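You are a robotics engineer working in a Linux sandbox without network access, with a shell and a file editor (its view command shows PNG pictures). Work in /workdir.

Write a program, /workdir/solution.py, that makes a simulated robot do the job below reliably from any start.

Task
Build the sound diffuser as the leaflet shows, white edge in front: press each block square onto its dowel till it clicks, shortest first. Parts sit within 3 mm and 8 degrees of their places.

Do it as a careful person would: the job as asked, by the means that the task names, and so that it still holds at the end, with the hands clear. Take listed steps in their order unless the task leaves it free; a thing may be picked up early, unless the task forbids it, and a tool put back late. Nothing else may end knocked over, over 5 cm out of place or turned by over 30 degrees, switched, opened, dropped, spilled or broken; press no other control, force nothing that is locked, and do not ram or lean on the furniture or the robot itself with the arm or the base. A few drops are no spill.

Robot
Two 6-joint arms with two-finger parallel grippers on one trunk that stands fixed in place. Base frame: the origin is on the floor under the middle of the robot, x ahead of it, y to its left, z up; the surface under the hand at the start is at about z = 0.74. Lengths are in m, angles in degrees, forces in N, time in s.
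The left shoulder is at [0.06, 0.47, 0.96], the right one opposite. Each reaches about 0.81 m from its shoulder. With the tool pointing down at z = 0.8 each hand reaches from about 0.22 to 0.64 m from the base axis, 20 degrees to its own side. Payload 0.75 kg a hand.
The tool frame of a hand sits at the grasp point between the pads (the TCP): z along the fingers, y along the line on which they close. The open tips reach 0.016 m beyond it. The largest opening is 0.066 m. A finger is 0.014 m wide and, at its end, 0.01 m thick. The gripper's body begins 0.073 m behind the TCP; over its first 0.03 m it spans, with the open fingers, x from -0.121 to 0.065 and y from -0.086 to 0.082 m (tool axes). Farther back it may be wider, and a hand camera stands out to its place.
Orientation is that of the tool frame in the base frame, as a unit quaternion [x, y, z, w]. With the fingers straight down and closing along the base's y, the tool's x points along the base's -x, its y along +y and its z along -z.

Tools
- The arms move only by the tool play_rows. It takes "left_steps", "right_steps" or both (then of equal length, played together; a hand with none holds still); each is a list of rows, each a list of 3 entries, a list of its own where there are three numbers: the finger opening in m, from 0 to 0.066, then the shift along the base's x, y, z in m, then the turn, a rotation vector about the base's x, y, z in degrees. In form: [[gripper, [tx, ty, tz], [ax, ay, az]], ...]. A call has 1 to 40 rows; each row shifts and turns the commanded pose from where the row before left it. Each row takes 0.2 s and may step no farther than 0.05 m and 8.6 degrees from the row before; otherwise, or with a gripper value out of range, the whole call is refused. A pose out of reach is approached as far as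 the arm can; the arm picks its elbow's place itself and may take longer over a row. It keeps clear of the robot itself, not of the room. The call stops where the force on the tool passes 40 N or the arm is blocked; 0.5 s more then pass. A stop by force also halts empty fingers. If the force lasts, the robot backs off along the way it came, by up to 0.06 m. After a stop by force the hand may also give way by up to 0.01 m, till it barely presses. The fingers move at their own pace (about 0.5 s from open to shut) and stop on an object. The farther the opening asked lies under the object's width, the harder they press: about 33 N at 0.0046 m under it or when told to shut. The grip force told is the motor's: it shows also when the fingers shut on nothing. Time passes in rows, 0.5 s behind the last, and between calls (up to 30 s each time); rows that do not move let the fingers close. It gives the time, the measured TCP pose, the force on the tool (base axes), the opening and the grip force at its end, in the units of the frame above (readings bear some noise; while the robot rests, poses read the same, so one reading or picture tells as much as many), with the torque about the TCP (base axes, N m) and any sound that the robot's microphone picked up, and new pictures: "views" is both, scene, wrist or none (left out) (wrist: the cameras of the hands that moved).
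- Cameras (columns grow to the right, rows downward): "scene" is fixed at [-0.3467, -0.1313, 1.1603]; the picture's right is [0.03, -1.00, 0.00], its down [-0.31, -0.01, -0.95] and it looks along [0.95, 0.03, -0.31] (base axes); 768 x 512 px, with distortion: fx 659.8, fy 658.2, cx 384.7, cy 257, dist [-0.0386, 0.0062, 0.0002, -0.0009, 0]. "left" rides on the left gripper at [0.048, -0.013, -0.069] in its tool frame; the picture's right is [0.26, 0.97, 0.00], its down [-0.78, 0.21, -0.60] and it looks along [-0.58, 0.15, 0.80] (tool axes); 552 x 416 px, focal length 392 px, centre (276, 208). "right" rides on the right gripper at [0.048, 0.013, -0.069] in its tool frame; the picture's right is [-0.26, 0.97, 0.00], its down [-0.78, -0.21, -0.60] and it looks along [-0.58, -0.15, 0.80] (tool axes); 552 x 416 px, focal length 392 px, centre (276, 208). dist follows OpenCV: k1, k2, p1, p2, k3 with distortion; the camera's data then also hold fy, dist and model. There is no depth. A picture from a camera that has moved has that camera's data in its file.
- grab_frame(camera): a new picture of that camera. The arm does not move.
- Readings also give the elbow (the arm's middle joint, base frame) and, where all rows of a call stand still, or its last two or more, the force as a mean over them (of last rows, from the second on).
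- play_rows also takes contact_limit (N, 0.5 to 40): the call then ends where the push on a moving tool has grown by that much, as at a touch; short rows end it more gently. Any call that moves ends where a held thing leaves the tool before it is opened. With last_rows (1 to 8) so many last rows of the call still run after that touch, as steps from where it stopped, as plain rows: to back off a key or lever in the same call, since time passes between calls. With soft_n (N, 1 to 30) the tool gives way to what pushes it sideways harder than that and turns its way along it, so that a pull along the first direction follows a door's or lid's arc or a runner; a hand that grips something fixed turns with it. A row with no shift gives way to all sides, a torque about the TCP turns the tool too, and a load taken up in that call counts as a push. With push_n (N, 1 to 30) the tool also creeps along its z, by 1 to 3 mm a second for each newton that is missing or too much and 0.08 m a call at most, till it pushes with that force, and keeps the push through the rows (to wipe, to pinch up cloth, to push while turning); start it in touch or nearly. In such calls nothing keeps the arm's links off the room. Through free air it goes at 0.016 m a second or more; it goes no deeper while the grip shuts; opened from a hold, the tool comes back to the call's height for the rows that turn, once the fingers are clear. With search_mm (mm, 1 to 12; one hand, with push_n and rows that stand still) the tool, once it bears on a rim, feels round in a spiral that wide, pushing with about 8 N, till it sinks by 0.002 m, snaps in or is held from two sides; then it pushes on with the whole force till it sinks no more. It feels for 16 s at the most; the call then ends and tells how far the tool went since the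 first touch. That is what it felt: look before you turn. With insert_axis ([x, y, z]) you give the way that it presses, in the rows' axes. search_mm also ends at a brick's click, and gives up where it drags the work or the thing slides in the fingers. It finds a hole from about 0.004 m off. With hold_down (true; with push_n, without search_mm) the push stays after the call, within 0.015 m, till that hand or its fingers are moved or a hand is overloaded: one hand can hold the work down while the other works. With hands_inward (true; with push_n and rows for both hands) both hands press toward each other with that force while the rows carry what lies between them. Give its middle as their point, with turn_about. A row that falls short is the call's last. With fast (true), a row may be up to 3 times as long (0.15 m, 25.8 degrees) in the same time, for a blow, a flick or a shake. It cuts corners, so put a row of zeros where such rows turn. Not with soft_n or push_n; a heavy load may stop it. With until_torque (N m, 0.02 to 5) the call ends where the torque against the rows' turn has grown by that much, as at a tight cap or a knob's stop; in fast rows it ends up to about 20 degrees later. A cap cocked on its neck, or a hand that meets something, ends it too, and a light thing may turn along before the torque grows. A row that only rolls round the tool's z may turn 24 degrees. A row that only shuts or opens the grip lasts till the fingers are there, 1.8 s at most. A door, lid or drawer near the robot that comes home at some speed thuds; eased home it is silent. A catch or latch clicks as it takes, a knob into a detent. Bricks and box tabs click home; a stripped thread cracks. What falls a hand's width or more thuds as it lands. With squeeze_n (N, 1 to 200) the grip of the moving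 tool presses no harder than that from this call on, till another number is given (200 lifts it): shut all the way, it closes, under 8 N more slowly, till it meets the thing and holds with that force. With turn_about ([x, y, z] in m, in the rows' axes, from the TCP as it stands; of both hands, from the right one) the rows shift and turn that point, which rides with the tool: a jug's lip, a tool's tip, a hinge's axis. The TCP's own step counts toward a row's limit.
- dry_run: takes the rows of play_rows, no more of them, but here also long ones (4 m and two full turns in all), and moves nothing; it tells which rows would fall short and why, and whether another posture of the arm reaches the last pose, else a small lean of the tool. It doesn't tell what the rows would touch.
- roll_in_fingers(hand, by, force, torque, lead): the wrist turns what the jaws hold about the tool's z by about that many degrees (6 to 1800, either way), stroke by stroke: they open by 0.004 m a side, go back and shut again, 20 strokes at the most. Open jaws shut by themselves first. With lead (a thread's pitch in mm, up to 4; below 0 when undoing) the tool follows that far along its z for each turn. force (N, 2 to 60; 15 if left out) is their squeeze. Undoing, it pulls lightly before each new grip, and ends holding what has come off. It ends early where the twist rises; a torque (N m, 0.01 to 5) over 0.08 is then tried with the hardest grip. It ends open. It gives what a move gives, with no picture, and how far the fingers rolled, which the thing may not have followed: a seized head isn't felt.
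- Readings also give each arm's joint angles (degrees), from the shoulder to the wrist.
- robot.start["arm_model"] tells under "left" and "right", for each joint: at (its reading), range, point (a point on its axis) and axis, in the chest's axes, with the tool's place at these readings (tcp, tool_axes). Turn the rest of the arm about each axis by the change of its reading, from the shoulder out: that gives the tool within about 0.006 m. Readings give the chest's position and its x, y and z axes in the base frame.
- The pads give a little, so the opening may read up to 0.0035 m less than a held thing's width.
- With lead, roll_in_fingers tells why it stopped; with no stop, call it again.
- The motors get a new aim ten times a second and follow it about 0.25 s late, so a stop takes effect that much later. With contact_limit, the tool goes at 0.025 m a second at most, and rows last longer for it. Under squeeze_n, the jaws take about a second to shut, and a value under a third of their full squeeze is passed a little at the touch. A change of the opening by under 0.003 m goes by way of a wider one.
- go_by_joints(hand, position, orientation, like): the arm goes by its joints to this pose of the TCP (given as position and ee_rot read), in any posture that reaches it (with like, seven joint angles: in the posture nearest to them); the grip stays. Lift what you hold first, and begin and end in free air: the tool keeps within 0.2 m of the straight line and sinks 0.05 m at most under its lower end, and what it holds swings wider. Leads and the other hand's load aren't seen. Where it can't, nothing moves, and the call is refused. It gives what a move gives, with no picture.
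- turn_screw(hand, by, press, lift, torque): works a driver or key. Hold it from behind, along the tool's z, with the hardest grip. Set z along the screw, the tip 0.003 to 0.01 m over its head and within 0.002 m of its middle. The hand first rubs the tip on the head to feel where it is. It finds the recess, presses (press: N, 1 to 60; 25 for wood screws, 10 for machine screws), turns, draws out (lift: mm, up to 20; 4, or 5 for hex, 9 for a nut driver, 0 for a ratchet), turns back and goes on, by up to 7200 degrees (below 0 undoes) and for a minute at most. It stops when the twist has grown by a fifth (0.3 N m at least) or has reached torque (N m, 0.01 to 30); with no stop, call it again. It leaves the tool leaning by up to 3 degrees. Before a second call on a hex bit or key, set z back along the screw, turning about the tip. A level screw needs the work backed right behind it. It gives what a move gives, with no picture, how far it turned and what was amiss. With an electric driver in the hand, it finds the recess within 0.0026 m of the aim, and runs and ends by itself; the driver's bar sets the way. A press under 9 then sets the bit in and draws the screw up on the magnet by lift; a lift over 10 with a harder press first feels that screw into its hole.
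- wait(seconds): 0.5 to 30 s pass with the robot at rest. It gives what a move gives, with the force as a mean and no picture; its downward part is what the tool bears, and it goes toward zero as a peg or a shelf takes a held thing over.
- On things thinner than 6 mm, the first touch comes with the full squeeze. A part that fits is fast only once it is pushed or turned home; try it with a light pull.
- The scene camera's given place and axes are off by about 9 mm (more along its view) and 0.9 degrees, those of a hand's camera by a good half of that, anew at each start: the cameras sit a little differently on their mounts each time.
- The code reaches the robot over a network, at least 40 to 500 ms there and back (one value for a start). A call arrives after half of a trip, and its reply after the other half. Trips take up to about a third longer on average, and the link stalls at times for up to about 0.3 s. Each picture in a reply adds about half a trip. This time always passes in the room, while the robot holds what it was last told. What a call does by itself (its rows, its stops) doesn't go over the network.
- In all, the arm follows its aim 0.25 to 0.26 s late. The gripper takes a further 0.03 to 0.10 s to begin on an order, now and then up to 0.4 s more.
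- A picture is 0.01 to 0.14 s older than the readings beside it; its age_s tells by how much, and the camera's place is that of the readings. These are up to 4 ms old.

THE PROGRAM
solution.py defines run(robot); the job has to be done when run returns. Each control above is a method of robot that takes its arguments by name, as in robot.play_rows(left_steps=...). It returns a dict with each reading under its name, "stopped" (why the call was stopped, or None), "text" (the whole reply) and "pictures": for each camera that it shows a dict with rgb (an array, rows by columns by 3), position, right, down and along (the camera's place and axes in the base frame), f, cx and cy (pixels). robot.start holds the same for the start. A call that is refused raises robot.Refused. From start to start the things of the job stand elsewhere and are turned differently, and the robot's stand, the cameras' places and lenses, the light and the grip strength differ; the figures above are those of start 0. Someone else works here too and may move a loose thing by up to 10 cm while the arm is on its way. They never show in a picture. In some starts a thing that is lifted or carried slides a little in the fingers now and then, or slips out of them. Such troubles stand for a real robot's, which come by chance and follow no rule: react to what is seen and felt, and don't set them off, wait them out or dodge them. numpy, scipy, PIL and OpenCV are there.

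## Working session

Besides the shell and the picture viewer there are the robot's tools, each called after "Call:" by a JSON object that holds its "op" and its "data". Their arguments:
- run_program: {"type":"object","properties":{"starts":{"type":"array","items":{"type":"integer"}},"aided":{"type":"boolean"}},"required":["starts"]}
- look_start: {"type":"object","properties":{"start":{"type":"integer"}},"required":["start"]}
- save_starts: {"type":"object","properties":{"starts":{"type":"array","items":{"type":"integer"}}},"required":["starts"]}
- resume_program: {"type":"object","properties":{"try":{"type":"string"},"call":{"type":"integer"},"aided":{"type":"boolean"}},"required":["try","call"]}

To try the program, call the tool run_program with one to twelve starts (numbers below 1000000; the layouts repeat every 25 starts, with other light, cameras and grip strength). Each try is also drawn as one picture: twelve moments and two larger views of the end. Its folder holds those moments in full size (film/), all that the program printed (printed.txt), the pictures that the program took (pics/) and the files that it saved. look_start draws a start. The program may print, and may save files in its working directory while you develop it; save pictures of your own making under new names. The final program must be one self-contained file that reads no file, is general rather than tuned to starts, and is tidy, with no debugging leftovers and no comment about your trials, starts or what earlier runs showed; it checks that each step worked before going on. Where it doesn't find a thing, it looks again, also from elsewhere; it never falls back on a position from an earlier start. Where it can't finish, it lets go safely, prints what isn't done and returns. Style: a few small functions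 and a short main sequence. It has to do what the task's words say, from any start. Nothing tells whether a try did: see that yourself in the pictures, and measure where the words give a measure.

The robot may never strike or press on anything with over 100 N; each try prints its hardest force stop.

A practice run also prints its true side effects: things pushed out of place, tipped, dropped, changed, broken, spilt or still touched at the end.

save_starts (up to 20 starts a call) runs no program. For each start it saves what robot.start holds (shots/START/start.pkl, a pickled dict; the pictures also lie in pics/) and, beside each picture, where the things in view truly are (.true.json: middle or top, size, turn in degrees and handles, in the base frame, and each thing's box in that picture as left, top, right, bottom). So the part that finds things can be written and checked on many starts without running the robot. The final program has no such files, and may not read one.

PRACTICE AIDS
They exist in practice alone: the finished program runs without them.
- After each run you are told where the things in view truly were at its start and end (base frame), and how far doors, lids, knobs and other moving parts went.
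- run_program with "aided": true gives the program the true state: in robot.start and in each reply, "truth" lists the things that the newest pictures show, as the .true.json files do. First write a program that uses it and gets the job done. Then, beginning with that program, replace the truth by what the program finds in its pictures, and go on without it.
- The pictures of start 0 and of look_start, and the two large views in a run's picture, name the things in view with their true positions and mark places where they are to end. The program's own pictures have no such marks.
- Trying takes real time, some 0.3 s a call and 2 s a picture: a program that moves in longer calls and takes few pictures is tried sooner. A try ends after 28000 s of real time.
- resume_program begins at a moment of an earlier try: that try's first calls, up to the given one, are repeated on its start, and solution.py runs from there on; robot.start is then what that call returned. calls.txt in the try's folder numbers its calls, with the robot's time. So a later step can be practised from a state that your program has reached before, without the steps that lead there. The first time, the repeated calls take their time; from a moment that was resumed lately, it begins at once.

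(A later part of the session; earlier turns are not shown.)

```bash
cd /workdir && cat src/c_arm.py src/d_bench.py
```

```text
# Moving

JOINTS = [0, 1, 3, 4, 5, 6]
PLAY = rad([0.22, 0.8, 0.36, 0.03, 0.03, 0.1])  # how far friction holds each joint behind its command
ERROR_SPREAD = np.r_[rad([1, 0.8, 0.8, 2, 1.5, 2.5]), [0.001] * 3, [0.005] * 3]
LINK, HAND, STRETCH = 0.303, 0.2, 0.585
CLEARANCE, MARGIN = 0.018, 0.014


class Arm:
    """One arm, moved and read in true poses: its joints' offsets and its camera's mount are measured."""

    def __init__(self, robot, side):
        self.robot, self.side, self.reply = robot, side, robot.start
        model, chest = robot.start["arm_model"][side], np.array(robot.start["chest position"])
        self.zero, self.points = rad(model["at"])[JOINTS], np.array(model["point"])[JOINTS] + chest
        self.axes = np.array([axis / norm(axis) for axis in np.array(model["axis"])[JOINTS]])
        self.home = frame(model["tcp"] + chest, Rotation.from_matrix(np.transpose(model["tool_axes"])).as_matrix())
        self.shoulder, self.errors, self.calibrated = self.points[1], np.zeros(12), False
        self.lag, self.grip, self.load, self.held, self.sounds = np.zeros(6), OPEN, None, None, []
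        self.angles = self.read_angles()
        picture = robot.start["pictures"][side]
        axes = Rotation.from_matrix(np.transpose([picture[name] for name in ("right", "down", "along")]))
        nominal = inv(self.tool()) @ frame(picture["position"], axes.as_matrix())
        self.mount = find_mount(picture, nominal, self.reading("gripper_width"))

    def forward(self, angles):
        """The tool's pose at these joint angles, and its Jacobian."""
        pose, axes, points = HERE, [], []
        for angle, point, axis in zip(angles - self.zero, self.points, self.axes):
            axes.append(pose[:3, :3] @ axis)
            points.append(apply(pose, point))
            turn = cv2.Rodrigues(axis * angle)[0]
            pose = pose @ frame(point - turn @ point, turn)
        pose = pose @ self.home
        return pose, np.hstack([np.cross(axes, pose[:3, 3] - np.array(points)), axes]).T

    def inverse(self, goal, angles):
        for _ in range(40):
            pose, jacobian = self.forward(angles)
            step = np.linalg.solve(jacobian.T @ jacobian + 1e-5 * np.eye(6), jacobian.T @ gap(goal, pose))
            angles = angles + step / max(1, abs(step).max() / 0.3)
            if abs(step).max() < 1e-4:
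                break
        return angles

    def reading(self, name):
        return self.reply[f"{self.side}_{name}"]

    def read_angles(self):
        read = frame(self.reading("position"), Rotation.from_quat(self.reading("ee_rot")).as_matrix())
        return self.inverse(read, rad(self.reading("joint angles"))[JOINTS])

    def tool(self, angles=None, errors=None):
        angles, errors = self.angles if angles is None else angles, self.errors if errors is None else errors
        return self.forward(angles + errors[:6])[0] @ twist(errors[6:])

    def wrist(self, pose):
        """From the shoulder to the wrist."""
        return pose[:3, 3] - HAND * pose[:3, 2] - self.shoulder

    def azimuth(self, pose):
        return np.arctan2(*self.wrist(pose)[1::-1])

    def roll(self, pose):
        """How far the camera looks to the left of the line from the shoulder."""
        return wrapped(np.arctan2(-pose[0, 1], pose[1, 1]) - self.azimuth(pose))

    def reaches(self, pose):
        wrist = self.wrist(pose)
        if not 0.25 < norm(wrist) < STRETCH or norm((wrist + self.shoulder)[:2]) < 0.2:
            return False
        slope = np.arcsin(wrist[2] / norm(wrist)) - np.arccos(norm(wrist) / (2 * LINK))
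        forearm = np.r_[np.cos(slope) * wrist[:2] / norm(wrist[:2]), np.sin(slope)]
        return rad(18) < np.arccos(forearm @ pose[:3, 2]) < rad(120) and abs(self.roll(pose)) < rad(140)

    def drawn_in(self, pose):
        """The pose, shifted level toward the shoulder as far as is needed to reach it."""
        wrist = self.wrist(pose)
        share = np.sqrt(max((STRETCH + 0.007) ** 2 - wrist[2] ** 2, 0)) / norm(wrist[:2])
        return level(*wrist[:2] * min(share - 1, 0), 0) @ pose

    def play(self, steps, **options):
        rows = [[self.grip, step[:3].tolist(), np.degrees(step[3:]).tolist()] for step in steps]
        self.reply = self.robot.play_rows(**{f"{self.side}_steps": rows}, **options)
        self.angles = self.read_angles()
        self.sounds += re.findall("snap|pop", str(self.reply.get("heard")))
        if self.load and abs(self.reading("gripper_width") - SIDE) > 0.006:
            self.load = None
            raise Mishap("the block is not in the fingers")
        if self.reply["stopped"]:
            self.lag = np.zeros(6)
            if "search_mm" not in options:
                raise Mishap(self.reply["stopped"])

    def follow(self, poses, pace=0.03, rest=0, **options):
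        """Moves through the poses. A joint that turns back is first led across its play."""
        angles, steps = self.angles, []
        aim = self.forward(angles + self.lag)[0]
        for pose in poses:
            goal = self.drawn_in(pose) @ inv(twist(self.errors[6:]))
            start, angles = angles, self.inverse(goal, angles + self.errors[:6]) - self.errors[:6]
            lag = np.where(abs(angles - start) > rad(0.08), np.sign(angles - start) * PLAY, self.lag)
            for stop in [start, angles] if not steps and (lag != self.lag).any() else [angles]:
                last, aim = aim, self.forward(stop + lag)[0]
                way = gap(aim, last)
                count = int(max(norm(way[:3]) / (0.03 if stop is start else pace), norm(way[3:]) / rad(7.5))) + 1
                steps += [way / count] * count
            self.lag = lag
        steps += [np.zeros(6)] * rest
        while len(steps) > 40:
            self.play(steps[:35])
            steps = steps[35:]
        self.play(steps, **options)

    def set_grip(self, opening):
        self.grip = opening
        self.play([np.zeros(6)] * 3)

    def view(self):
        if self.side not in (self.reply.get("pictures") or {}):
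            self.play([np.zeros(6)], views="wrist")
        view = View(self.reply["pictures"][self.side], self.tool() @ self.mount)
        view.mask_fingers(self.tool(), self.reading("gripper_width"))
        return view

    def height_over(self, goal):
        return (inv(goal) @ self.tool() @ self.held)[2, 3]

    def clicked(self):
        """A block snaps as it takes hold, and pops as it comes loose."""
        return self.sounds[-1:] == ["snap"]

    def outer_points(self):
        points = hand_points(max(self.grip, SIDE))
        if self.load:
            corners = BLOCK[self.load].corners
            points = np.vstack([points, apply(self.held, (corners + corners[:, None]).reshape(-1, 3) / 2)])
        return points

    def travel(self, goal, ground, **options):
        """Goes over what stands in the way, to the goal or as near above it as is clear."""
        start, goal, points = self.tool(), self.drawn_in(goal), self.outer_points()
        swing = self.roll(goal) - self.roll(start) + self.azimuth(goal) - self.azimuth(start)
        way = gap(moved(goal, np.r_[0, 0, 0, 0, 0, -swing]), start)
        count = int(max(norm(way[:3]) / 0.025, (norm(way[3:]) + abs(swing)) / rad(7))) + 2
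        poses = [self.drawn_in(moved(moved(start, share * way), np.r_[0, 0, 0, 0, 0, share * swing]))
                 for share in np.linspace(0, 1, count)]
        line = np.array([pose[2, 3] for pose in poses])
        least = line + [CLEARANCE - ground.headroom(apply(pose, points), MARGIN) for pose in poses]
        spread = np.max([least, np.r_[least[1:], 0], np.r_[0, least[:-1]]], 0)
        hump = np.minimum(np.maximum.accumulate(spread), np.maximum.accumulate(spread[::-1])[::-1])
        path = [raised(pose, max(lift, 0)) for pose, lift in zip(poses, hump - line)]
        path = path[:1] * 2 * int(hump[0] > line[0]) + path[1:] + [raised(goal, max(least[-1] - line[-1], 0))]
        self.follow(path, rest=1, **options)
        if norm(gap(self.drawn_in(path[-1]), self.tool())[:3]) > 0.03:
            raise Mishap(f"the {self.side} arm fell short")

    def calibrate(self, sightings, target, freedom):
        """Fits the errors to sightings (joint angles, fit in the tool frame) of a level thing. Gives its pose."""
        floor = np.diag(np.square([0.0005] * 3 + [0.003] * 3))
        weights = [np.linalg.cholesky(inv(inv(seen.information + np.eye(6)) + floor)).T for _, seen in sightings]
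        spread = np.r_[ERROR_SPREAD, freedom, freedom, 0.0005, 4 * freedom]

        def misfit(x):
            back = inv(target @ level(*(x * spread)[12:]))
            return np.concatenate([x] + [weight @ untwist(back @ self.tool(angles, (x * spread)[:12]) @ seen.pose)
                                         for (angles, seen), weight in zip(sightings, weights)])

        start = np.r_[self.errors / ERROR_SPREAD, np.zeros(4)]
        x = least_squares(misfit, start, loss="soft_l1", f_scale=2, ftol=1e-4, max_nfev=20).x * spread
        self.errors = x[:12]
        return target @ level(*x[12:])
# Knowing the bench

CALIBRATION_VIEWS = [(0, 5, 0.24), (30, 20, 0.27), (-35, 0, 0.22), (0, -12, 0.2), (-10, 25, 0.24), (15, 10, 0.2)]
STATIONS = [(-0.2, 0.02), (-0.32, 0), (-0.27, 0.12), (-0.25, -0.1), (-0.42, 0.1), (0, 0), (-0.15, 0.2), (0.1, -0.15)]


class Bench:
    """What is known of the work: the base with its built cells, the tray and the loose blocks."""

    def __init__(self, robot):
        self.robot, self.arms = robot, [Arm(robot, side) for side in ("right", "left")]
        self.base, self.tray, self.built, self.blocks, self.surveyed = None, None, set(), [], False
        self.parked, self.vacated = set(), None

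    def loose(self, without=None):
        return [(BLOCK[block.kind], block.pose) for block in self.blocks if block is not without]

    def parts(self, without=None):
        return placed(base_parts(self.built), self.base) + self.loose(without)

    def ground(self, without=None):
        """Until the blocks are surveyed, the longest one might stand anywhere."""
        if self.base is None:
            return Ground([], TABLE + 0.2)
        along = level(*self.base[:3, 3], heading(self.base if self.tray is None else self.tray))
        floor = TRAY_TOP if self.surveyed else TRAY_TOP + HEIGHT["long"] + 0.01
        return Ground(self.parts(without) + placed(LEAFLET_SLOPE, along), without.pose[2, 3] if without else floor)

    def missing(self):
        needed = Counter(kind for cell, kind in PLAN.items() if cell not in self.built)
        return needed - Counter(block.kind for block in self.blocks)

    def park(self, arm):
        if arm not in self.parked:
            inward = -np.sign(arm.shoulder[1])
            arm.travel(hand_pose(arm.shoulder + (0.26, 0.12 * inward, 0.1), 0.4 * inward), self.ground())
            self.parked.add(arm)

    def make_way(self, arm):
        for other in self.arms:
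            if other is not arm:
                self.park(other)
        self.parked.discard(arm)


def bearing_to(arm, point):
    return np.arctan2(*(point - arm.shoulder)[1::-1])


def look_at(arm, bench, point, bearing, lean, distance):
    """Takes a picture of a point from that distance, or from as near as is clear."""
    bench.make_way(arm)
    ground = bench.ground()
    for far in distance + np.arange(0, 0.15, 0.01):
        pose = hand_pose(point, bearing, lean) @ frame(-apply(arm.mount, (0, -0.18 * far, far)))
        if ground.headroom(apply(pose, arm.outer_points()), MARGIN) > CLEARANCE:
            break
    arm.travel(pose, ground, views="wrist")
    return arm.view()


def search_views(bench):
    """The hands' pictures from where they are, then from over the whole bench."""
    yield from (arm.view() for arm in bench.arms)
    for y in (-0.15, 0, -0.3, 0.15, 0.3):
        arm, point = min(bench.arms, key=lambda arm: abs(arm.shoulder[1] - y)), np.array([0.55, y, TABLE])
        yield look_at(arm, bench, point, bearing_to(arm, point), 0, 0.35)


def find_base(bench):
    for view in search_views(bench):
        eye, sight = view.pose[:3, 3], view.pose[:3, 2]
        middle = eye + sight * (TABLE - eye[2]) / min(sight[2], -0.5)
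        for yaw in (-55, 25):
            seen = locate(view, base_parts(bench.built), level(*middle[:2], TABLE, rad(yaw)), 0.2, 40)
            if seen.quality > 0.65 and seen.count > 250:
                bench.base = level(*seen.pose[:2, 3], TABLE, heading(seen.pose))
                bench.arms.sort(key=lambda arm: norm(arm.shoulder - bench.base[:3, 3]))
                return
    raise Mishap("the base is not to be seen")


def calibrate(arm, bench, parts, pose, bearing, freedom):
    """Measures the arm's errors by looking at a thing from several sides. Gives the thing's pose."""
    sightings = []
    for turn, lean, distance in CALIBRATION_VIEWS:
        view = look_at(arm, bench, pose[:3, 3] + (0, 0, PLATE), bearing + rad(turn), rad(lean), distance)
        seen = locate(view, parts, pose, 0.025 if len(sightings) > 1 else 0.045, 9)
        if seen.quality > 0.6 and seen.count > 200:
            sightings.append((arm.angles, seen._replace(pose=inv(arm.tool()) @ seen.pose)))
            pose = arm.calibrate(sightings, pose, freedom)
    if len(sightings) < 3:
        raise Mishap(f"the {arm.side} camera doesn't find its bearings")
    arm.calibrated = True
    return pose


def find_tray(bench, view):
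    middles = [block.pose[:2, 3] for block in bench.blocks]
    turns = [wrapped(heading(block.pose) - heading(bench.base), np.pi / 2) for block in bench.blocks]
    guess = level(*np.mean(middles, 0), TABLE, heading(bench.base) + np.median(turns))
    seen = locate(view, [(TRAY, HERE)], guess, 0.05, 6, bench.parts())
    if seen.quality > 0.5 and seen.count > 100:
        bench.tray = level(*seen.pose[:2, 3], TABLE, heading(seen.pose))


def survey(bench):
    """Finds all loose blocks anew, from as many places as that takes."""
    arm, views = bench.arms[0], []
    bench.surveyed, bench.blocks = False, []
    for x, y in STATIONS:
        point = apply(bench.base, (x, y, 0.04))
        views.append(look_at(arm, bench, point, bearing_to(arm, point), 0, 0.27))
        for _ in range(2):
            bench.blocks += spot_blocks(views[-1], list(bench.missing()), point, 0.22, bench.parts())
            bench.blocks = [block for block in bench.blocks
                            if not any(refutes(view, block, bench.parts(block)) for view in views)]
        if len(views) > 1 and not bench.missing():
            break
    for block in bench.blocks:
        block.pose[2, 3] = min(TABLE, TRAY_TOP, key=lambda z: abs(z - block.pose[2, 3] - 0.001))
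    bench.surveyed = True
    for view in views:
        if bench.tray is None and bench.blocks:
            find_tray(bench, view)


def sight_base(arm, bench, cell, bearing, lean):
    """Measures the base's pose from near the posture in which a cell is to be built."""
    point = apply(bench.base, 0.5 * seat(cell)[:3, 3] + (0, 0, 0.025))
    view, parts = look_at(arm, bench, point, bearing, min(lean, rad(22)), 0.17), base_parts(bench.built)
    seen = fit(view, parts, bench.base, [0.004] * 3 + [0.01, 0.01, 0.03], bench.loose())
    if seen.quality < 0.6:
        seen = locate(view, parts, bench.base, 0.12, 30, bench.loose())
    if seen.quality < 0.55 or seen.count < 200:
        bench.base = None
        raise Mishap("the base is not where it was")
    bench.base = seen.pose


def sight_block(arm, bench, block, hand):
    """Measures a loose block's pose from near the pose of the hand that is to take it."""
    middle, lean = apply(block.pose, (0, 0, 0.6 * HEIGHT[block.kind])), np.arccos(-hand[2, 2])
    for turn, distance in ((0, 0.15), (0.3, 0.2)):
        view = look_at(arm, bench, middle, np.arctan2(-hand[0, 1], hand[1, 1]) + turn, min(lean, rad(22)), distance)
        for seen in spot_blocks(view, [block.kind], block.pose[:3, 3], 0.02, bench.parts(block)):
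            block.pose = turned_like(seen.pose, block.pose)
            return
    raise Mishap(f"a {block.kind} block is not where it was")


def sight_load(arm, bench):
    """Measures how the held block sits in the fingers, in which it may have slid or swung."""
    view, tool, shape = arm.view(), arm.tool(), [(BLOCK[arm.load], HERE)]
    spread, fits = [0.003, 0.001, 0.003, 0.006, 0.02, 0.01], []
    for swing, across, down in product((0, -0.15, 0.15), (0, -0.006, 0.006), (0, 0.006, 0.012)):
        guess = tool @ twist([0, 0, 0.009, 0, swing, 0]) @ level(0, 0, -0.009) @ arm.held @ level(across, 0, -down)
        fits.append(fit(view, shape, guess, spread, radii=(20, 12, 8, 4, 2, 2)))
        if fits[-1].quality > 0.75:
            break
    best = max(fits, key=lambda seen: seen.quality)
    if best.quality > 0.45:
        arm.held = inv(tool) @ best.pose
```

```bash
cd /workdir && cat src/e_plan.py src/f_work.py
```

```text
# Planning

LEANS = rad(np.arange(0, 61, 4))
DEPTH = 0.018  # of the fingertips below a block's top


def grasp(kind, lean):
    """The hand's pose in the frame of a block that it holds, the pads' middle being on the block's axis."""
    rise = 0.0175 * np.cos(lean) + 0.007 * np.sin(lean) - DEPTH
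    return hand_pose((-(rise + DEPTH / 2) * np.tan(lean), 0, HEIGHT[kind] + rise), 0, lean)


def effort(arm, ground, hand, lift, opening):
    """How awkward it is to bring the hand down to a pose from that far above; endless where it can't be done."""
    if not arm.reaches(hand) or not arm.reaches(raised(hand, lift)):
        return np.inf
    points = apply(hand, hand_points(opening))
    if ground.headroom(points, 0.002) < 0.003:
        return np.inf
    return 0.3 * abs(arm.roll(hand)) + np.clip(1 - ground.headroom(points, 0.008) / 0.006, 0, 1)


def lean_effort(lean):
    return ((lean - rad(15)) / rad(20)) ** 2


def ways_to_take(arm, bench, block):
    """For each lean: the least effort of taking a block, and the block's pose as the hand then faces it."""
    ground = bench.ground(block)
    return [min(((effort(arm, ground, pose @ grasp(block.kind, lean), 0.045, GAPE), pose)
                 for pose in quarters(block.pose)), key=lambda way: way[0]) for lean in LEANS]


def neighbours(bench, cell):
    """The built cells round a cell, each as the way to it in the base's frame and its height."""
    return [(np.array([other[1] - cell[1], cell[0] - other[0], 0]), HEIGHT[PLAN[other]]) for other in bench.built
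            if max(abs(other[0] - cell[0]), abs(other[1] - cell[1])) == 1]


def entry_height(bench, cell):
    return max([DOWEL] + [height for _, height in neighbours(bench, cell)]) + CLEARANCE + 0.004


def ways_to_build(arm, bench, cell):
    """For each lean: the least effort of building a cell, and its seat in the base's frame as the hand faces it."""
    ground, lift = bench.ground(), entry_height(bench, cell)
    return [min(((effort(arm, ground, bench.base @ pose @ grasp(PLAN[cell], lean), lift, AJAR), pose)
                 for pose in quarters(seat(cell))), key=lambda way: way[0]) for lean in LEANS]


def totals(*ways):
    return lean_effort(LEANS) + np.sum([[cost for cost, _ in way] for way in ways], 0)


def plan_direct(bench, cell, building):
    """The builder's best way: its effort, the block, the lean's index and the block's pose."""
    plans = [(np.inf, None, None, None)]
    for block in bench.blocks:
        if block.kind == PLAN[cell]:
            taking = ways_to_take(bench.arms[0], bench, block)
            costs = totals(taking, building) + norm(block.pose[:3, 3] - bench.arms[0].shoulder)
            plans.append((costs.min(), block, costs.argmin(), taking[costs.argmin()][1]))
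    return min(plans, key=lambda plan: plan[0])


def plan_relay(bench, cell, building):
    """The helper's best way to stand a block on a free spot of the tray, from which the builder can take it."""
    (builder, helper), kind = bench.arms, PLAN[cell]
    plans, ground = [(np.inf, None, None, None, None)], bench.ground()
    takings = [(block, ways_to_take(helper, bench, block)) for block in bench.blocks if block.kind == kind]
    for x, y in product(np.linspace(-0.1, 0.1, 7), repeat=2):
        spot = bench.tray @ level(x, y, TRAY_TOP - TABLE)
        if ground.headroom(apply(spot, ring(SIDE * 0.7, 0.001)), MARGIN) > 0:
            onward = totals(ways_to_take(builder, bench, Block(kind, spot)), building).min()
            putting = ways_to_take(helper, bench, Block(kind, spot))
            for block, taking in takings:
                costs = totals(taking, putting)
                best = costs.argmin()
                plans.append((onward + costs[best] / 2 + 2.5, block, best, taking[best][1], putting[best][1]))
    return min(plans, key=lambda plan: plan[0])


def next_cell(bench):
    """Shortest first, and of those the farthest, so that the hand doesn't lean over what is built."""
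    def order(cell):
        return HEIGHT[PLAN[cell]], -norm((bench.base @ seat(cell))[:3, 3] - bench.arms[0].shoulder)

    return min(set(PLAN) - bench.built, key=order)
# Working

STEP = 0.006


def close_on(arm, kind, pose, hand):
    """Comes down on a block and grips it, the hand having the given pose in the block's frame."""
    goal, arm.grip = pose @ hand, GAPE
    for height in (DEPTH + 0.006, DEPTH / 2, 0):
        arm.follow([raised(goal, height)], pace=0.01)
    offset = untwist(inv(goal) @ arm.tool()) * (1, 0, 1, 0, 1, 0)
    arm.set_grip(0)
    if abs(arm.reading("gripper_width") - SIDE) > 0.004:
        raise Mishap(f"the fingers missed a {kind} block")
    arm.load, arm.held = kind, inv(hand @ twist(offset))


def pick(arm, bench, block, pose, lean):
    """Takes a block, facing it as in the given pose."""
    block.pose, hand = pose, grasp(block.kind, lean)
    sight_block(arm, bench, block, block.pose @ hand)
    arm.grip = GAPE
    arm.travel(raised(block.pose @ hand, DEPTH + CLEARANCE), bench.ground())
    close_on(arm, block.kind, block.pose, hand)
    bench.blocks.remove(block)
    bench.vacated = block.pose


def lower(arm, goal, ledges, firm):
    """Lowers the held block by steps till it clicks or bears on something. Gives how far the command is ahead.

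    Each ledge is a height at which the block may catch, and how far aside to aim in order to pass it.
    """
    ahead, waits = 0, Counter()
    outward = level(0, 0, 0, arm.azimuth(arm.tool()))[:3, :3]
    while True:
        block, height = arm.tool() @ arm.held, arm.height_over(goal)
        ledge = max((top for top in ledges if top < height + 0.001), default=-1)
        limit = firm if height < 0.006 else 0.0045 if height < ledge + 0.0015 else 0.012
        if ahead > limit or height < -0.015 or height < 0.004 and arm.clicked():
            return ahead
        way = gap(level(*ledges.get(ledge, (0, 0, 0))) @ raised(goal, height), block)
        forth, sideways, _ = way[:3] @ outward
        step = STEP
        if height < ledge + 0.008 and abs(sideways) > 0.0013 and waits[ledge] < 3:
            waits[ledge], step, forth = waits[ledge] + 1, 0, 0
        way = np.r_[outward @ (0.55 * forth, 0.85 * sideways, -step), 0.5 * way[3:] * (step > 0)]
        arm.follow([moved(block, way) @ inv(arm.held)], pace=0.008)
        ahead = max(0, ahead + step + arm.height_over(goal) - height)
        if arm.height_over(goal) > 0.004 and arm.clicked():
            arm.sounds.append("other")


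def release(arm, ahead):
    """Takes most of the push off, opens the fingers a little and draws them up."""
    if ahead > 0.006:
        arm.play([DOWN * (0.005 - ahead)])
    arm.load = None
    arm.set_grip(AJAR + 0.006)
    arm.follow([raised(arm.tool(), DEPTH + 0.015)], pace=0.012)
    arm.grip = OPEN


def put_down(arm, bench, spot):
    arm.travel(raised(spot, CLEARANCE) @ inv(arm.held), bench.ground(), views="wrist")
    sight_load(arm, bench)
    arm.sounds.clear()
    ahead = lower(arm, spot, {}, 0.004)
    block = Block(arm.load, upright(arm.tool() @ arm.held))
    release(arm, ahead)
    bench.blocks.append(block)


def press_home(arm, bench, cell, facing):
    """Presses the held block onto its dowel till it clicks. Where it catches, it is lifted and lowered anew."""
    goal, ledges = bench.base @ facing, {}
    for way, top in neighbours(bench, cell):
        ledges[top] = ledges.get(top, 0) - 0.001 * bench.base[:3, :3] @ way / norm(way) ** 3
    ledges[DOWEL] = level(0, 0, 0, arm.azimuth(arm.tool()))[:3, 0] * -0.0007
    arm.sounds.clear()
    for attempt in range(8):
        if attempt % 4 == 0:
            arm.travel(raised(goal, entry_height(bench, cell)) @ inv(arm.held), bench.ground(), views="wrist")
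            sight_load(arm, bench)
        ahead = lower(arm, goal, ledges, 0.02)
        if not arm.clicked() and arm.height_over(goal) < DOWEL + (0.002 if attempt % 4 == 3 else -0.0008):
            arm.play([DOWN * -ahead])
            arm.play([np.zeros(6)] * 6, push_n=14, search_mm=2.5, insert_axis=[0, 0, -1])
            ahead = 0.0
        if arm.clicked() and arm.height_over(goal) < 0.004:
            return ahead
        arm.play([DOWN * -ahead])
        arm.follow([raised(arm.tool(), 0.012)], pace=0.008)
    raise Mishap(f"a {PLAN[cell]} block doesn't click")


def leave_fast(arm, bench, cell, facing, ahead):
    """Lets go of a block that has clicked. If it comes loose at that, it is pressed again."""
    goal = bench.base @ facing
    bench.built.add(cell)
    for _ in range(4):
        hand = inv(arm.held)
        release(arm, ahead)
        if arm.clicked():
            return
        close_on(arm, PLAN[cell], goal, hand)
        ahead = lower(arm, goal, {}, 0.014)
    release(arm, ahead)


def relay(bench, block, lean, pose, spot):
    helper = bench.arms[1]
    if not helper.calibrated:
        things = [(TRAY, HERE)] + placed(bench.loose(), inv(bench.tray))
        calibrate(helper, bench, things, bench.tray, bearing_to(helper, bench.tray[:3, 3]), 0.002)
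    pick(helper, bench, block, pose, LEANS[lean])
    put_down(helper, bench, spot)


def build_next(bench):
    """Builds the next cell, or has its block passed over first."""
    arm, cell = bench.arms[0], next_cell(bench)
    building = ways_to_build(arm, bench, cell)
    cost, block, lean, pose = plan_direct(bench, cell, building)
    if cost > totals(building).min() + 3 and bench.tray is not None:
        relay_cost, *passing = plan_relay(bench, cell, building)
        if relay_cost + 1 < cost:
            return relay(bench, *passing)
    if block is None:
        raise Mishap(f"no {PLAN[cell]} block can be brought to its dowel")
    facing = building[lean][1]
    sight_base(arm, bench, cell, heading(bench.base @ facing), LEANS[lean])
    pick(arm, bench, block, pose, LEANS[lean])
    leave_fast(arm, bench, cell, facing, press_home(arm, bench, cell, facing))


def set_up(bench):
    if bench.base is None:
        find_base(bench)
    arm = bench.arms[0]
    if not arm.calibrated:
        bench.base = calibrate(arm, bench, base_parts(bench.built), bench.base, heading(bench.base) + np.pi / 2, 0.05)
    if not bench.surveyed:
        survey(bench)


def recover(bench):
    for arm in bench.arms:
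        if arm not in bench.parked:
            if arm.load:
                arm.follow([raised(arm.tool(), 0.02)])
                put_down(arm, bench, bench.vacated)
            arm.set_grip(GAPE)
            arm.follow([raised(arm.tool(), 0.05)])
            arm.grip = OPEN
    bench.surveyed = False


def run(robot):
    bench, mishaps = Bench(robot), 0
    while len(bench.built) < len(PLAN) and mishaps < 8:
        try:
            set_up(bench)
            build_next(bench)
        except Mishap as mishap:
            print("Trouble:", mishap)
            mishaps += 1
            recover(bench)
    for arm in bench.arms:
        bench.park(arm)
    print(f"{len(bench.built)} of {len(PLAN)} blocks are built.")
```

```bash
cd /workdir && cat src/z_debug.py dev/build.py dev/lib.py; ls dev; cat dev/lg.sh dev/t_plan.py dev/presses.py dev/moves.py
```

```text
# ---- debugging footer (never in the final file)
import pickle as _pk, time as _tm, traceback as _tb, sys as _sys
np.set_printoptions(precision=1, suppress=True, linewidth=200)
_L = dict(calls=[], events=[], stack=[], n=0, t=0, truth=[], pics=0, bench=None)
_out = open("log.txt", "w", buffering=1)
def _say(*a):
    print(f"[{len(_L['calls'])} t={_L['t']:.0f}]", "  " * len(_L["stack"]), *a, file=_out)
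def _P(p): return f"({p[0,3]*1000:.1f} {p[1,3]*1000:.1f} {p[2,3]*1000:.1f} y{np.degrees(heading(p)):.1f} t{np.degrees(np.arccos(min(1,p[2,2]))):.1f})"
def _true(name, near=None):
    T = [t for t in _L["truth"] if name in t["name"]]
    if near is not None: T.sort(key=lambda t: norm(np.array(t["centre"]) - near))
    return T[0] if T else None
_play = Arm.play
def _logged(self, steps, **o):
    r0 = self.reply
    try:
        _play(self, steps, **o)
    finally:
        r = self.reply
        if r is not r0:
            _L["t"] = r["t"]; _L["truth"] = r.get("truth") or _L["truth"]
            if isinstance(_L["truth"], dict): _L["truth"] = _L["truth"]["things"]
            _L["calls"].append(dict(side=self.side, stack=list(_L["stack"]), tool=self.tool(), held=self.held, load=self.load, angles=self.angles, errors=self.errors, rows=len(steps), steps=np.array(steps), lag=self.lag, o=o, truth=r.get("truth"),
                                    force=self.reading("ft_force"), torque=self.reading("torque"), width=self.reading("gripper_width"), heard=r.get("heard"), t=r["t"], text=r["text"] if "search_mm" in o or r["stopped"] else None))
            if r.get("heard") or r["stopped"]: _say("HEARD", r.get("heard"), "STOPPED", r["stopped"])
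            if "search_mm" in o: _say("SEARCH", [l for l in r["text"].splitlines() if not l.startswith(("left_", "right_", "chest", "truth", "t:"))][:4])
            if self.load and _L["stack"] and _L["stack"][-1] in ("lower", "press_home", "put_down") and _L.get("goal") is not None:
                blk = self.tool() @ self.held; e = untwist(inv(_L["goal"]) @ blk); s = ""
                mid = apply(blk, (0, 0, HEIGHT[self.load] / 2)); t = _true(self.load + " block", mid); b = _true("base")
                if t: s += f" true-est {(np.array(t['centre']) - mid) @ _L['goal'][:3,:3] * 1000} tilt {t['tilt']}"
                if t and b and _L.get("facing") is not None:
                    g = level(*b["centre"][:2], TABLE, rad(b["yaw"])) @ _L["facing"]
                    s += f" TRUE mid {apply(inv(g), t['centre']) * 1000 - (0, 0, HEIGHT[self.load] * 500)} yaw {np.degrees(wrapped(rad(t['yaw']) - heading(g), np.pi/2)):.0f}"
                _say(f"est {e[:3]*1000} {np.degrees(e[3:])} F {np.array(self.reading('ft_force')) @ _L['goal'][:3,:3]}{s}")
Arm.play = _logged
_view = Arm.view
def _viewed(self):
    v = _view(self); _L["view"] = v; _L["pics"] += 1; b = _L["bench"]
    cv2.imwrite(f"v{_L['pics']:03d}.png", v.rgb[:, :, ::-1])
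    _L["events"].append(dict(n=_L["pics"], call=len(_L["calls"]), side=self.side, stack=list(_L["stack"]), pose=v.pose, tool=self.tool(), angles=self.angles, mount=self.mount, errors=self.errors, f=v.f, centre=v.centre, width=self.reading("gripper_width"), load=self.load, held=self.held, truth=_L["truth"],
                             base=b.base, built=set(b.built), tray=b.tray, blocks=[(k.kind, k.pose) for k in b.blocks]))
    _say("picture", _L["pics"], self.side)
    return v
Arm.view = _viewed
_binit = Bench.__init__
def _bi(self, robot): _L["bench"] = self; _binit(self, robot)
Bench.__init__ = _bi
def _wrap(name, before=None, after=None, quiet=False):
    f = globals().get(name)
    if f is None: return
    def g(*a, **k):
        if not quiet: _say(name, before(*a, **k) if before else "")
        _L["stack"].append(name)
        try: r = f(*a, **k)
        except Mishap as m:
            if not getattr(m, "told", 0): _say("MISHAP", m); m.told = 1
            raise
        finally: _L["stack"].pop()
        if after:
            s = after(r, *a, **k)
            if s: _say(" ->", s)
        return r
    globals()[name] = g
def _terr(name, p, h):
    mid = apply(p, (0, 0, h)); t = _true(name, mid)
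    return f" true-est {(np.array(t['centre']) - mid) * 1000} yaw {np.degrees(wrapped(rad(t['yaw']) - heading(p), np.pi/2)):.1f} tilt {t['tilt']}" if t else ""
def _fitted(r, *a, **k):
    if _L["stack"] and _L["stack"][-1] in ("calibrate", "sight_base", "sight_load", "find_tray", "find_base", "inspect"): return f"fit q {r.quality:.2f} n {r.count} {_P(r.pose)}"
_wrap("fit", after=_fitted, quiet=True); _wrap("locate", after=_fitted, quiet=True)
_wrap("find_base")
_wrap("calibrate", lambda arm, *a: arm.side, lambda r, arm, *a: f"{_P(r)} errors {np.degrees(arm.errors[:6])}{_terr('base', r, .021) if arm.side == 'right' else ''}")
_wrap("survey", after=lambda r, b, *a: f"missing {dict(b.missing())} tray {None if b.tray is None else _P(b.tray)}\n" + "        " + " ".join(k.kind + "(%.0f %.0f %.0f)" % tuple(k.pose[:3, 3] * 1000) for k in b.blocks))
_wrap("find_tray")
_wrap("sight_base", after=lambda r, arm, b, *a: _P(b.base) + _terr("base", b.base, .021))
_wrap("sight_block", after=lambda r, arm, b, k, *a: _P(k.pose) + _terr(k.kind + " block", k.pose, HEIGHT[k.kind] / 2))
def _sl(arm, *a): _L["held0"] = arm.held; return ""
_wrap("sight_load", _sl, lambda r, arm, *a: (lambda e: f"held changed {e[:3]*1000} {np.degrees(e[3:])}")(untwist(inv(_L["held0"]) @ arm.held)))
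_wrap("pick", lambda arm, b, k, pose, lean, *a: f"{arm.side} {k.kind} {_P(pose)} lean {np.degrees(lean):.0f}")
def _ph(arm, b, cell, facing, *a): _L["goal"], _L["facing"] = b.base @ facing, facing; return f"{cell} {PLAN[cell]}"
_wrap("press_home", _ph)
def _pd(arm, b, spot, *a): _L["goal"], _L["facing"] = spot, None; return _P(spot)
_wrap("put_down", _pd)
for _n in ("lower", "release", "leave_fast", "close_on", "relay", "recover", "inspect", "draw_base", "stand_up"): _wrap(_n)
_run = run
def run(robot):
    try: _run(robot)
    except BaseException: _tb.print_exc(file=_out); print(_tb.format_exc()[-600:])
    finally:
        _say("END cpu", round(_tm.process_time()))
        _pk.dump(dict(calls=_L["calls"], events=_L["events"]), open("log.pkl", "wb"))
import sys,glob
src='\n\n'.join(open(f).read() for f in sorted(glob.glob('/workdir/src/[a-y]_*.py')))
if 'final' not in sys.argv:
    src+='\n\n'+open('/workdir/src/z_debug.py').read()
    for a in sys.argv[1:]: src+='\n\n'+open(a).read()
compile(src,'solution.py','exec')
open('/workdir/solution.py','w').write(src);print(len(src.splitlines()),'lines')
import sys,glob,pickle,json,time,os
sys.path.insert(0,'/workdir/dev')
from sheet import sheet
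def source(): return '\n\n'.join(open(f).read() for f in sorted(glob.glob('/workdir/src/[a-y]_*.py')))
exec(compile(source(),'all_src','exec'))
np.set_printoptions(precision=2,suppress=True,linewidth=200)
def things(s):
    th={}
    for c in ['scene','left','right']:
        for t in json.load(open(f'/workdir/shots/{s}/pics/000_{c}.true.json'))['things']: th[tuple(t['centre'])]=t
    return list(th.values())
def truth(s):
    T=things(s);b=[t for t in T if 'base' in t['name']][0]
    return level(*b['centre'][:2],TABLE,rad(b['yaw'])),[(t['name'].split()[0],level(*t['centre'][:2],TRAY_TOP,rad(t['yaw']))) for t in T if t['name'].split()[0] in HEIGHT]
class Rb:
    def __init__(s,n): s.start=pickle.load(open(f'/workdir/shots/{n}/start.pkl','rb'))
def overlay(view,items,scale=1,colors=[(255,0,255),(0,255,0),(255,255,0)]):
    im=cv2.resize(view.rgb,None,fx=scale,fy=scale,interpolation=cv2.INTER_CUBIC)
    for k,it in enumerate(items):
        parts,pose=it[:2];others=it[2] if len(it)>2 else ()
        P=apply(pose,view.edge_points(parts,pose,3)[0]);P=P[view.shows(P,others)]
        for u in view.pixels(P): im[int((u[1]+.5)*scale),int((u[0]+.5)*scale)]=colors[k%len(colors)]
    return im
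__pycache__
arm1.py
build.py
calls.py
core1.py
edge0.py
fric.py
fric2.py
geo1.py
geo2.py
group.pkl
kin0.py
lg.sh
lib.py
lib0.py
moves.py
presses.py
reach.py
sheet.py
show_out.py
t1.pkl
t1.py
t2.py
t3.py
t4.py
t5.py
t6.py
t7.py
t8.pkl
t8.py
t9.py
t_col.py
t_glob.py
t_group.py
t_inv.py
t_inv2.py
t_ortho.py
t_plan.py
util.py
awk -F'[][ ]' -v a=$2 -v b=$3 '$2>=a && $2<=b' /workdir/runs/$1/log.txt | sed 's/true-est \[[^]]*\] //; s/  */ /g; s/ t=[0-9]*//; s/SEARCH.*first touch/SEARCH/' | grep -v "picture\|\] lower\|\] sight_\|\] close_on" | cut -c1-${4:-130}
from lib import *
# offline planner check on true layouts
for s in [int(a) for a in sys.argv[1:]] or range(25):
    t0=time.time();b=Bench(Rb(s));B,bl=truth(s);b.base=B;b.blocks=[Block(k,p) for k,p in bl];b.surveyed=True
    c=np.mean([p[:3,3] for k,p in bl if k in('low','tall')],0);b.tray=level(*c[:2],TABLE,B[0,0]*0+heading(B)+np.median([wrapped(heading(p)-heading(B),np.pi/2) for k,p in bl]))
    out=[];arm=b.arms[0]
    while len(b.built)<15:
        cell=next_cell(b);building=ways_to_build(arm,b,cell);cost,block,lean,pose=plan_direct(b,cell,building)
        if cost>totals(building).min()+3:
            rc,k,l,p,spot=plan_relay(b,cell,building)
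            if rc+1<cost: k.pose=spot;out.append(f'R{np.degrees(LEANS[l]):.0f}');continue
        if block is None:
            out.append(f'{cell}X'+('b' if np.isinf(totals(building).min()) else 'p'));ks=[k for k in b.blocks if k.kind==PLAN[cell]]
            if ks: b.blocks.remove(ks[0])
        else: out.append(f'{np.degrees(LEANS[lean]):.0f}'+('!' if building[lean][0]>=1 else ''));b.blocks.remove(block)
        b.built.add(cell)
    print(s,' '.join(out),'%.0fs'%(time.time()-t0))
import re,sys,glob,numpy as np
np.set_printoptions(precision=1,suppress=True,linewidth=200)
num=lambda s:np.array([float(x) for x in re.findall(r'-?\d+\.?\d*',s)])
def presses(run):
    out=[];cur=None;lean=0
    for l in open(run+'/log.txt'):
        m=re.search(r'pick (\w+) .* lean (-?\d+)',l)
        if m: lean=int(m[2])
        m=re.search(r'press_home \((\d), (\d)\) (\w+)',l)
        if m: cur=dict(cell=(int(m[1]),int(m[2])),kind=m[3],lean=lean,rows=[],search=0,lowers=0,sounds=[],call=int(l[1:].split()[0]),run=run);out.append(cur)
        if 'put_down' in l or ' pick ' in l: cur=None
        if cur is None: continue
        if 'SEARCH' in l: cur['search']+=1
        if l.strip().endswith('sight_load'): cur['lowers']+=1
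        m=re.search(r'HEARD (\S+)',l)
        if m and m[1]!='None': cur['sounds'].append(m[1])
        m=re.search(r'est \[(.*?)\] \[(.*?)\] F \[(.*?)\](?:.*tilt (\d+) TRUE mid \[(.*?)\] yaw (-?\d+))?',l)
        if m: cur['rows'].append(np.r_[num(m[1]),num(m[2]),num(m[3]),num(m[5]) if m[5] else [np.nan]*3,float(m[4] or 'nan'),cur['lowers']])
    return out
if __name__=='__main__':
  H=dict(short=25,low=50,tall=75,long=100);D=[]
  for run in sorted(glob.glob(f'runs/{sys.argv[1]}*')):
    print(run)
    for p in presses(run):
        R=np.array(p['rows']);A=R[(R[:,-1]==1)]
        if not len(A): continue
        ab=A[(A[:,2]>13)&(A[:,2]<45)]
        bias=np.nanmean(ab[:,9:11]-ab[:,:2]-np.c_[ab[:,4],-ab[:,3]]*np.pi/180*H[p['kind']]/2,0) if len(ab) else np.zeros(2)
        last=A[A[:,2]>15.2][-1] if (A[:,2]>15.2).any() else A[0];st=A[(A[:,2]>10.5)&(A[:,2]<15.5)&(A[:,8]>5)]
        D.append(np.r_[bias,last[:2]])
        if len(sys.argv)>2 or p['search'] or p['lowers']>1 or p['sounds']!=['snap']:
            print(' ',p['call'],p['cell'],p['kind'],'lean',p['lean'],'n',len(R),'bias',bias,'last',last[:3],'end',R[-1,:3],'stall',st[0,:3] if len(st) else '','S',p['search'],'L',p['lowers'],p['sounds'])
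  D=np.array(D);print(len(D),'mean',np.nanmean(D,0),'sd',np.nanstd(D,0))
from lib import *
# things that changed place between calls while not held
for run in sorted(glob.glob(f'runs/{sys.argv[1]}*')):
    L=pickle.load(open(run+'/log.pkl','rb'));known=[];base=None
    for i,c in enumerate(L['calls'],1):
        T=c['truth'] or [];T=T['things'] if isinstance(T,dict) else T
        for t in T:
            p=np.array(t['centre'])
            if 'base' in t['name']:
                if base is not None and norm(p-base)>.0029: print(run,i,'base moved',(p-base)*1000,'/'.join(c['stack']))
                if base is None or norm(p-base)>.0029: base=p
            if t['name'].split()[0] not in HEIGHT: continue
            if norm(p-c['tool'][:3,3])<.06 and c['load']: continue
            if base is not None and norm(p[:2]-base[:2])<.1 and t['tilt']<3: continue
            if not any(k==t['name'] and norm(p-q)<.004 for k,q in known):
                known.append((t['name'],p))
                if i>12 and 'put_down' not in c['stack']: print(run,i,t['name'],p*1000,'yaw',t['yaw'],'tilt',t['tilt'],'/'.join(c['stack']),c['side'])
```

View /workdir/start0/pics/000_scene.png

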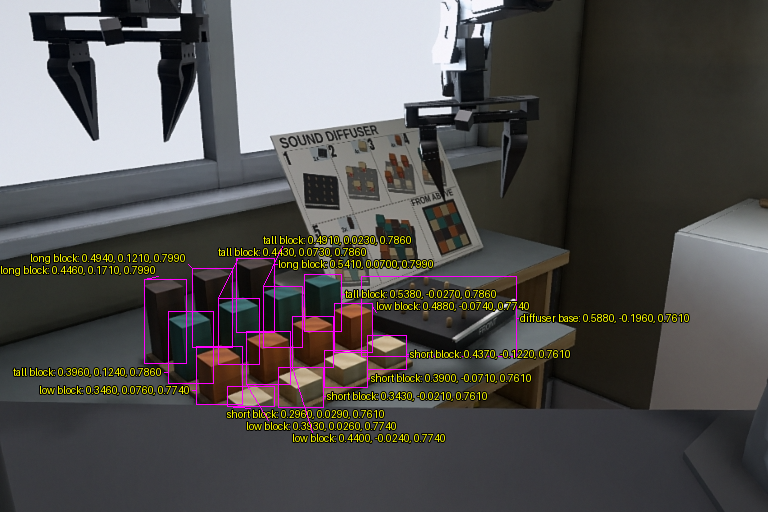

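```bash
cd /workdir && ls runs | tail -15; ls runs/016_start24 | head -20; python dev/t_plan.py 8 16 21 5 23; cat shots/8/pics/000_scene.true.json | head -60
```

```text
013_start11
014_start0
014_start10
015_start0
015_start10
015_start13
015_start3
016_start1
016_start10
016_start14
016_start17
016_start2
016_start24
016_start4
016_start7
calls.txt
film
film.png
log.pkl
log.txt
pics
printed.txt
solution.py
v001.png
v002.png
v003.png
v004.png
v005.png
v006.png
v007.png
v008.png
v009.png
v010.png
v011.png
v012.png
8 (0, 2)Xb 36! 28! 16! (0, 3)Xb R16 56 36 36 R20 60 R16 52 R20 44 R16 28 R16 52 R16 52 R16 32 14s
16 (0, 2)Xb 32! 24! 24! (0, 3)Xb 52 36 36 R16 48 R16 52 R16 44 R16 24 R16 48 R16 44 R16 28 16s
21 (0, 2)Xb 36! 20! 36! 52 48 R16 24 R16 24 R16 52 R16 40 R16 40 R16 24 R16 44 R16 36 R16 32 16s
5 44! 28! 16! R12 16! 48 44 R16 20 R16 16 R16 44 R16 36 R16 36 R16 16 R16 40 R16 32 R16 28 19s
23 48! 36! 16! 16! 48 48 28 32 R16 52 R16 40 R16 40 R16 16 R16 40 R16 32 R16 32 15s
{"time_s": 0.0, "things": [{"name": "diffuser base", "centre": [0.634, -0.081, 0.761], "size": [0.18, 0.18, 0.042], "yaw": -33.0, "tilt": 0, "foot_top_z": [0.74, 0.782], "box": [361, 178, 505, 317]}, {"name": "low block", "centre": [0.375, 0.17, 0.774], "size": [0.038, 0.038, 0.05], "yaw": -44.0, "tilt": 0, "foot_top_z": [0.749, 0.799], "box": [181, 246, 215, 278]}, {"name": "short block", "centre": [0.327, 0.121, 0.761], "size": [0.038, 0.038, 0.025], "yaw": -44.0, "tilt": 0, "foot_top_z": [0.749, 0.774], "box": [186, 293, 216, 322]}, {"name": "tall block", "centre": [0.423, 0.22, 0.786], "size": [0.038, 0.038, 0.075], "yaw": -44.0, "tilt": 0, "foot_top_z": [0.749, 0.824], "box": [176, 196, 214, 236]}, {"name": "short block", "centre": [0.376, 0.073, 0.761], "size": [0.038, 0.038, 0.025], "yaw": -44.0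, "tilt": 0, "foot_top_z": [0.749, 0.774], "box": [232, 290, 260, 318]}, {"name": "long block", "centre": [0.472, 0.269, 0.799], "size": [0.038, 0.038, 0.1], "yaw": -44.0, "tilt": 0, "foot_top_z": [0.749, 0.849], "box": [171, 147, 214, 195]}, {"name": "low block", "centre": [0.424, 0.122, 0.774], "size": [0.038, 0.038, 0.05], "yaw": -44.0, "tilt": 0, "foot_top_z": [0.749, 0.799], "box": [227, 241, 259, 274]}, {"name": "long block", "centre": [0.521, 0.221, 0.799], "size": [0.038, 0.038, 0.1], "yaw": -44.0, "tilt": 0, "foot_top_z": [0.749, 0.849], "box": [217, 144, 256, 191]}, {"name": "short block", "centre": [0.425, 0.024, 0.761], "size": [0.038, 0.038, 0.025], "yaw": -44.0, "tilt": 0, "foot_top_z": [0.749, 0.774], "box": [277, 286, 305, 315]}, {"name": "tall block", "centre": [0.473, 0.171, 0.786], "size": [0.038, 0.038, 0.075], "yaw": -44.0, "tilt": 0, "foot_top_z": [0.749, 0.824], "box": [222, 193, 258, 232]}, {"name": "long block", "centre": [0.57, 0.172, 0.799], "size": [0.038, 0.038, 0.1], "yaw": -44.0, "tilt": 0, "foot_top_z": [0.749, 0.849], "box": [264, 140, 299, 188]}, {"name": "tall block", "centre": [0.522, 0.123, 0.786], "size": [0.038, 0.038, 0.075], "yaw": -44.0, "tilt": 0, "foot_top_z": [0.749, 0.824], "box": [268, 190, 301, 229]}, {"name": "tall block", "centre": [0.571, 0.075, 0.786], "size": [0.038, 0.038, 0.075], "yaw": -44.0, "tilt": 0, "foot_top_z": [0.749, 0.824], "box": [315, 186, 344, 226]}, {"name": "low block", "centre": [0.474, 0.074, 0.774], "size": [0.038, 0.038, 0.05], "yaw": -44.0, "tilt": 0, "foot_top_z": [0.749, 0.799], "box": [273, 238, 303, 271]}, {"name": "short block", "centre": [0.475, -0.024, 0.761], "size": [0.038, 0.038, 0.025], "yaw": -44.0, "tilt": 0, "foot_top_z": [0.749, 0.774], "box": [323, 283, 350, 311]}, {"name": "low block",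 "centre": [0.523, 0.025, 0.774], "size": [0.038, 0.038, 0.05], "yaw": -44.0, "tilt": 0, "foot_top_z": [0.749, 0.799], "box": [319, 235, 347, 268]}]}
```

```bash
cd /workdir && python dev/moves.py 016; python dev/moves.py 015; grep -n "pop" runs/016_*/log.txt | cut -c1-200; grep -n "HEARD" runs/016_start17/log.txt | head -5
```

```text
runs/016_start14 183 low block [277. 184. 774.] yaw -40.0 tilt 0 relay/pick left
runs/016_start2 27 base moved [-3. -3.  0.] press_home
runs/016_start2 397 base moved [-3. -2.  0.] press_home
runs/016_start2 399 base moved [-7.  1.  0.] press_home
runs/016_start24 161 tall block [379. 159. 786.] yaw -46.0 tilt 0 relay/calibrate left
runs/016_start24 165 tall block [383. 168. 787.] yaw -54.0 tilt 1 relay/pick left
runs/016_start24 167 tall block [386. 164. 786.] yaw -55.0 tilt 0 relay/pick/close_on left
runs/015_start10 203 base moved [-3. -2.  0.] press_home
runs/015_start10 246 low block [ 580. -174.  794.] yaw -47.0 tilt 3 press_home/lower right
runs/015_start10 302 tall block [ -69. -930.  102.] yaw 109.0 tilt 18 press_home/release right
runs/015_start10 303 tall block [   23. -1057.    19.] yaw -69.0 tilt 90 press_home/release right
runs/015_start13 234 base moved [1. 2. 2.] press_home
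runs/016_start17/log.txt:443:[313 t=504]    HEARD pop STOPPED None
runs/016_start2/log.txt:565:[408 t=757]    HEARD pop STOPPED None
48:[23 t=85]      HEARD snap STOPPED None
73:[39 t=110]      HEARD snap STOPPED None
98:[56 t=137]      HEARD snap STOPPED None
129:[77 t=172]      HEARD snap STOPPED None
165:[104 t=218]    HEARD snap STOPPED stopped in row 6 (right hand): it sank and bears again, or is held from two sides; the commanded pose is now the measured one
```

```bash
cd /workdir && python dev/t_plan.py 2>&1 | cut -c1-140
```

```text
0 24! 16! 16! 16 36 20 16 16 28 24 28 32 44 48 R16 16 7s
1 20! 16! 16! 16 24 24 20 28 36 36 R16 16 R16 16 R16 20 R16 16 R16 16 13s
2 28! 16! 16! 16 36 28 16 24 36 32 36 44 R16 24 R16 20 R16 16 11s
3 36! 20! 16! 16 36 32 20 32 40 44 R16 24 R16 16 R16 28 R16 24 R16 16 11s
4 36! 20! 16! 16 40 36 16 24 40 32 36 R16 16 R16 32 R16 28 R16 20 11s
5 44! 28! 16! R12 16! 48 44 R16 20 R16 16 R16 44 R16 36 R16 36 R16 16 R16 40 R16 32 R16 28 19s
6 36! 16! 16! 16 48 32 16 16 36 28 24 32 44 48 R16 16 5s
7 20! 28! 16! (3, 1)Xp 24 20 20 24 40 32 36 R16 16 R16 20 R16 16 R16 16 10s
8 (0, 2)Xb 36! 28! 16! (0, 3)Xb R16 56 36 36 R20 60 R16 52 R20 44 R16 28 R16 52 R16 52 R16 32 12s
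9 24! 16! 16! 16 32 24 16 16 20 24 24 28 40 44 R16 16 5s
10 16! 16! 16! 16 16 16 16 16 20 20 24 28 40 44 R16 16 4s
11 28! 16! 16! 16 32 28 16 16 28 24 24 28 40 44 R16 16 4s
12 36! 20! 28! 16 36 36 R16 16 R16 16 R16 36 R16 24 R16 24 R16 16 R16 28 R16 20 R20 16 15s
13 36! 24! 16! 28! 40 36 R16 16 R16 16 R16 40 R16 28 R16 28 R16 16 R16 32 R16 24 R16 20 17s
14 40! 24! 24! R12 16 48 40 44 R16 16 R16 40 R16 36 R16 32 R16 16 R16 36 R16 32 R16 20 18s
15 28! 16! 8! 16 36 28 20 24 40 32 36 R16 16 R16 28 R16 20 R16 16 11s
16 (0, 2)Xb 32! 24! 24! (0, 3)Xb 52 36 36 R16 48 R16 52 R16 44 R16 24 R16 48 R16 44 R16 28 16s
17 44! 20! 16! 16 36 32 16 16 36 28 24 28 40 44 R16 16 5s
18 20! 16! 16! 16 24 16 16 16 20 20 24 28 40 44 R16 16 5s
19 24! 16! 16! 16 28 24 16 16 24 20 24 28 40 44 R16 16 5s
20 16! 16! 16! 16 24 16 16 16 24 24 24 32 44 R16 16 R16 16 7s
21 (0, 2)Xb 36! 20! 36! 52 48 R16 24 R16 24 R16 52 R16 40 R16 40 R16 24 R16 44 R16 36 R16 32 17s
22 36! 20! 16! 20 36 36 36 44 R16 36 R16 28 R16 28 R28 16 R16 28 R16 24 R16 16 16s
23 48! 36! 16! 16! 48 48 28 32 R16 52 R16 40 R16 40 R16 16 R16 40 R16 32 R16 32 17s
24 36! 20! 28! (3, 1)Xp 44 36 40 R16 16 R16 36 R16 32 R16 28 R16 16 R16 32 R16 28 R16 20 20s
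```

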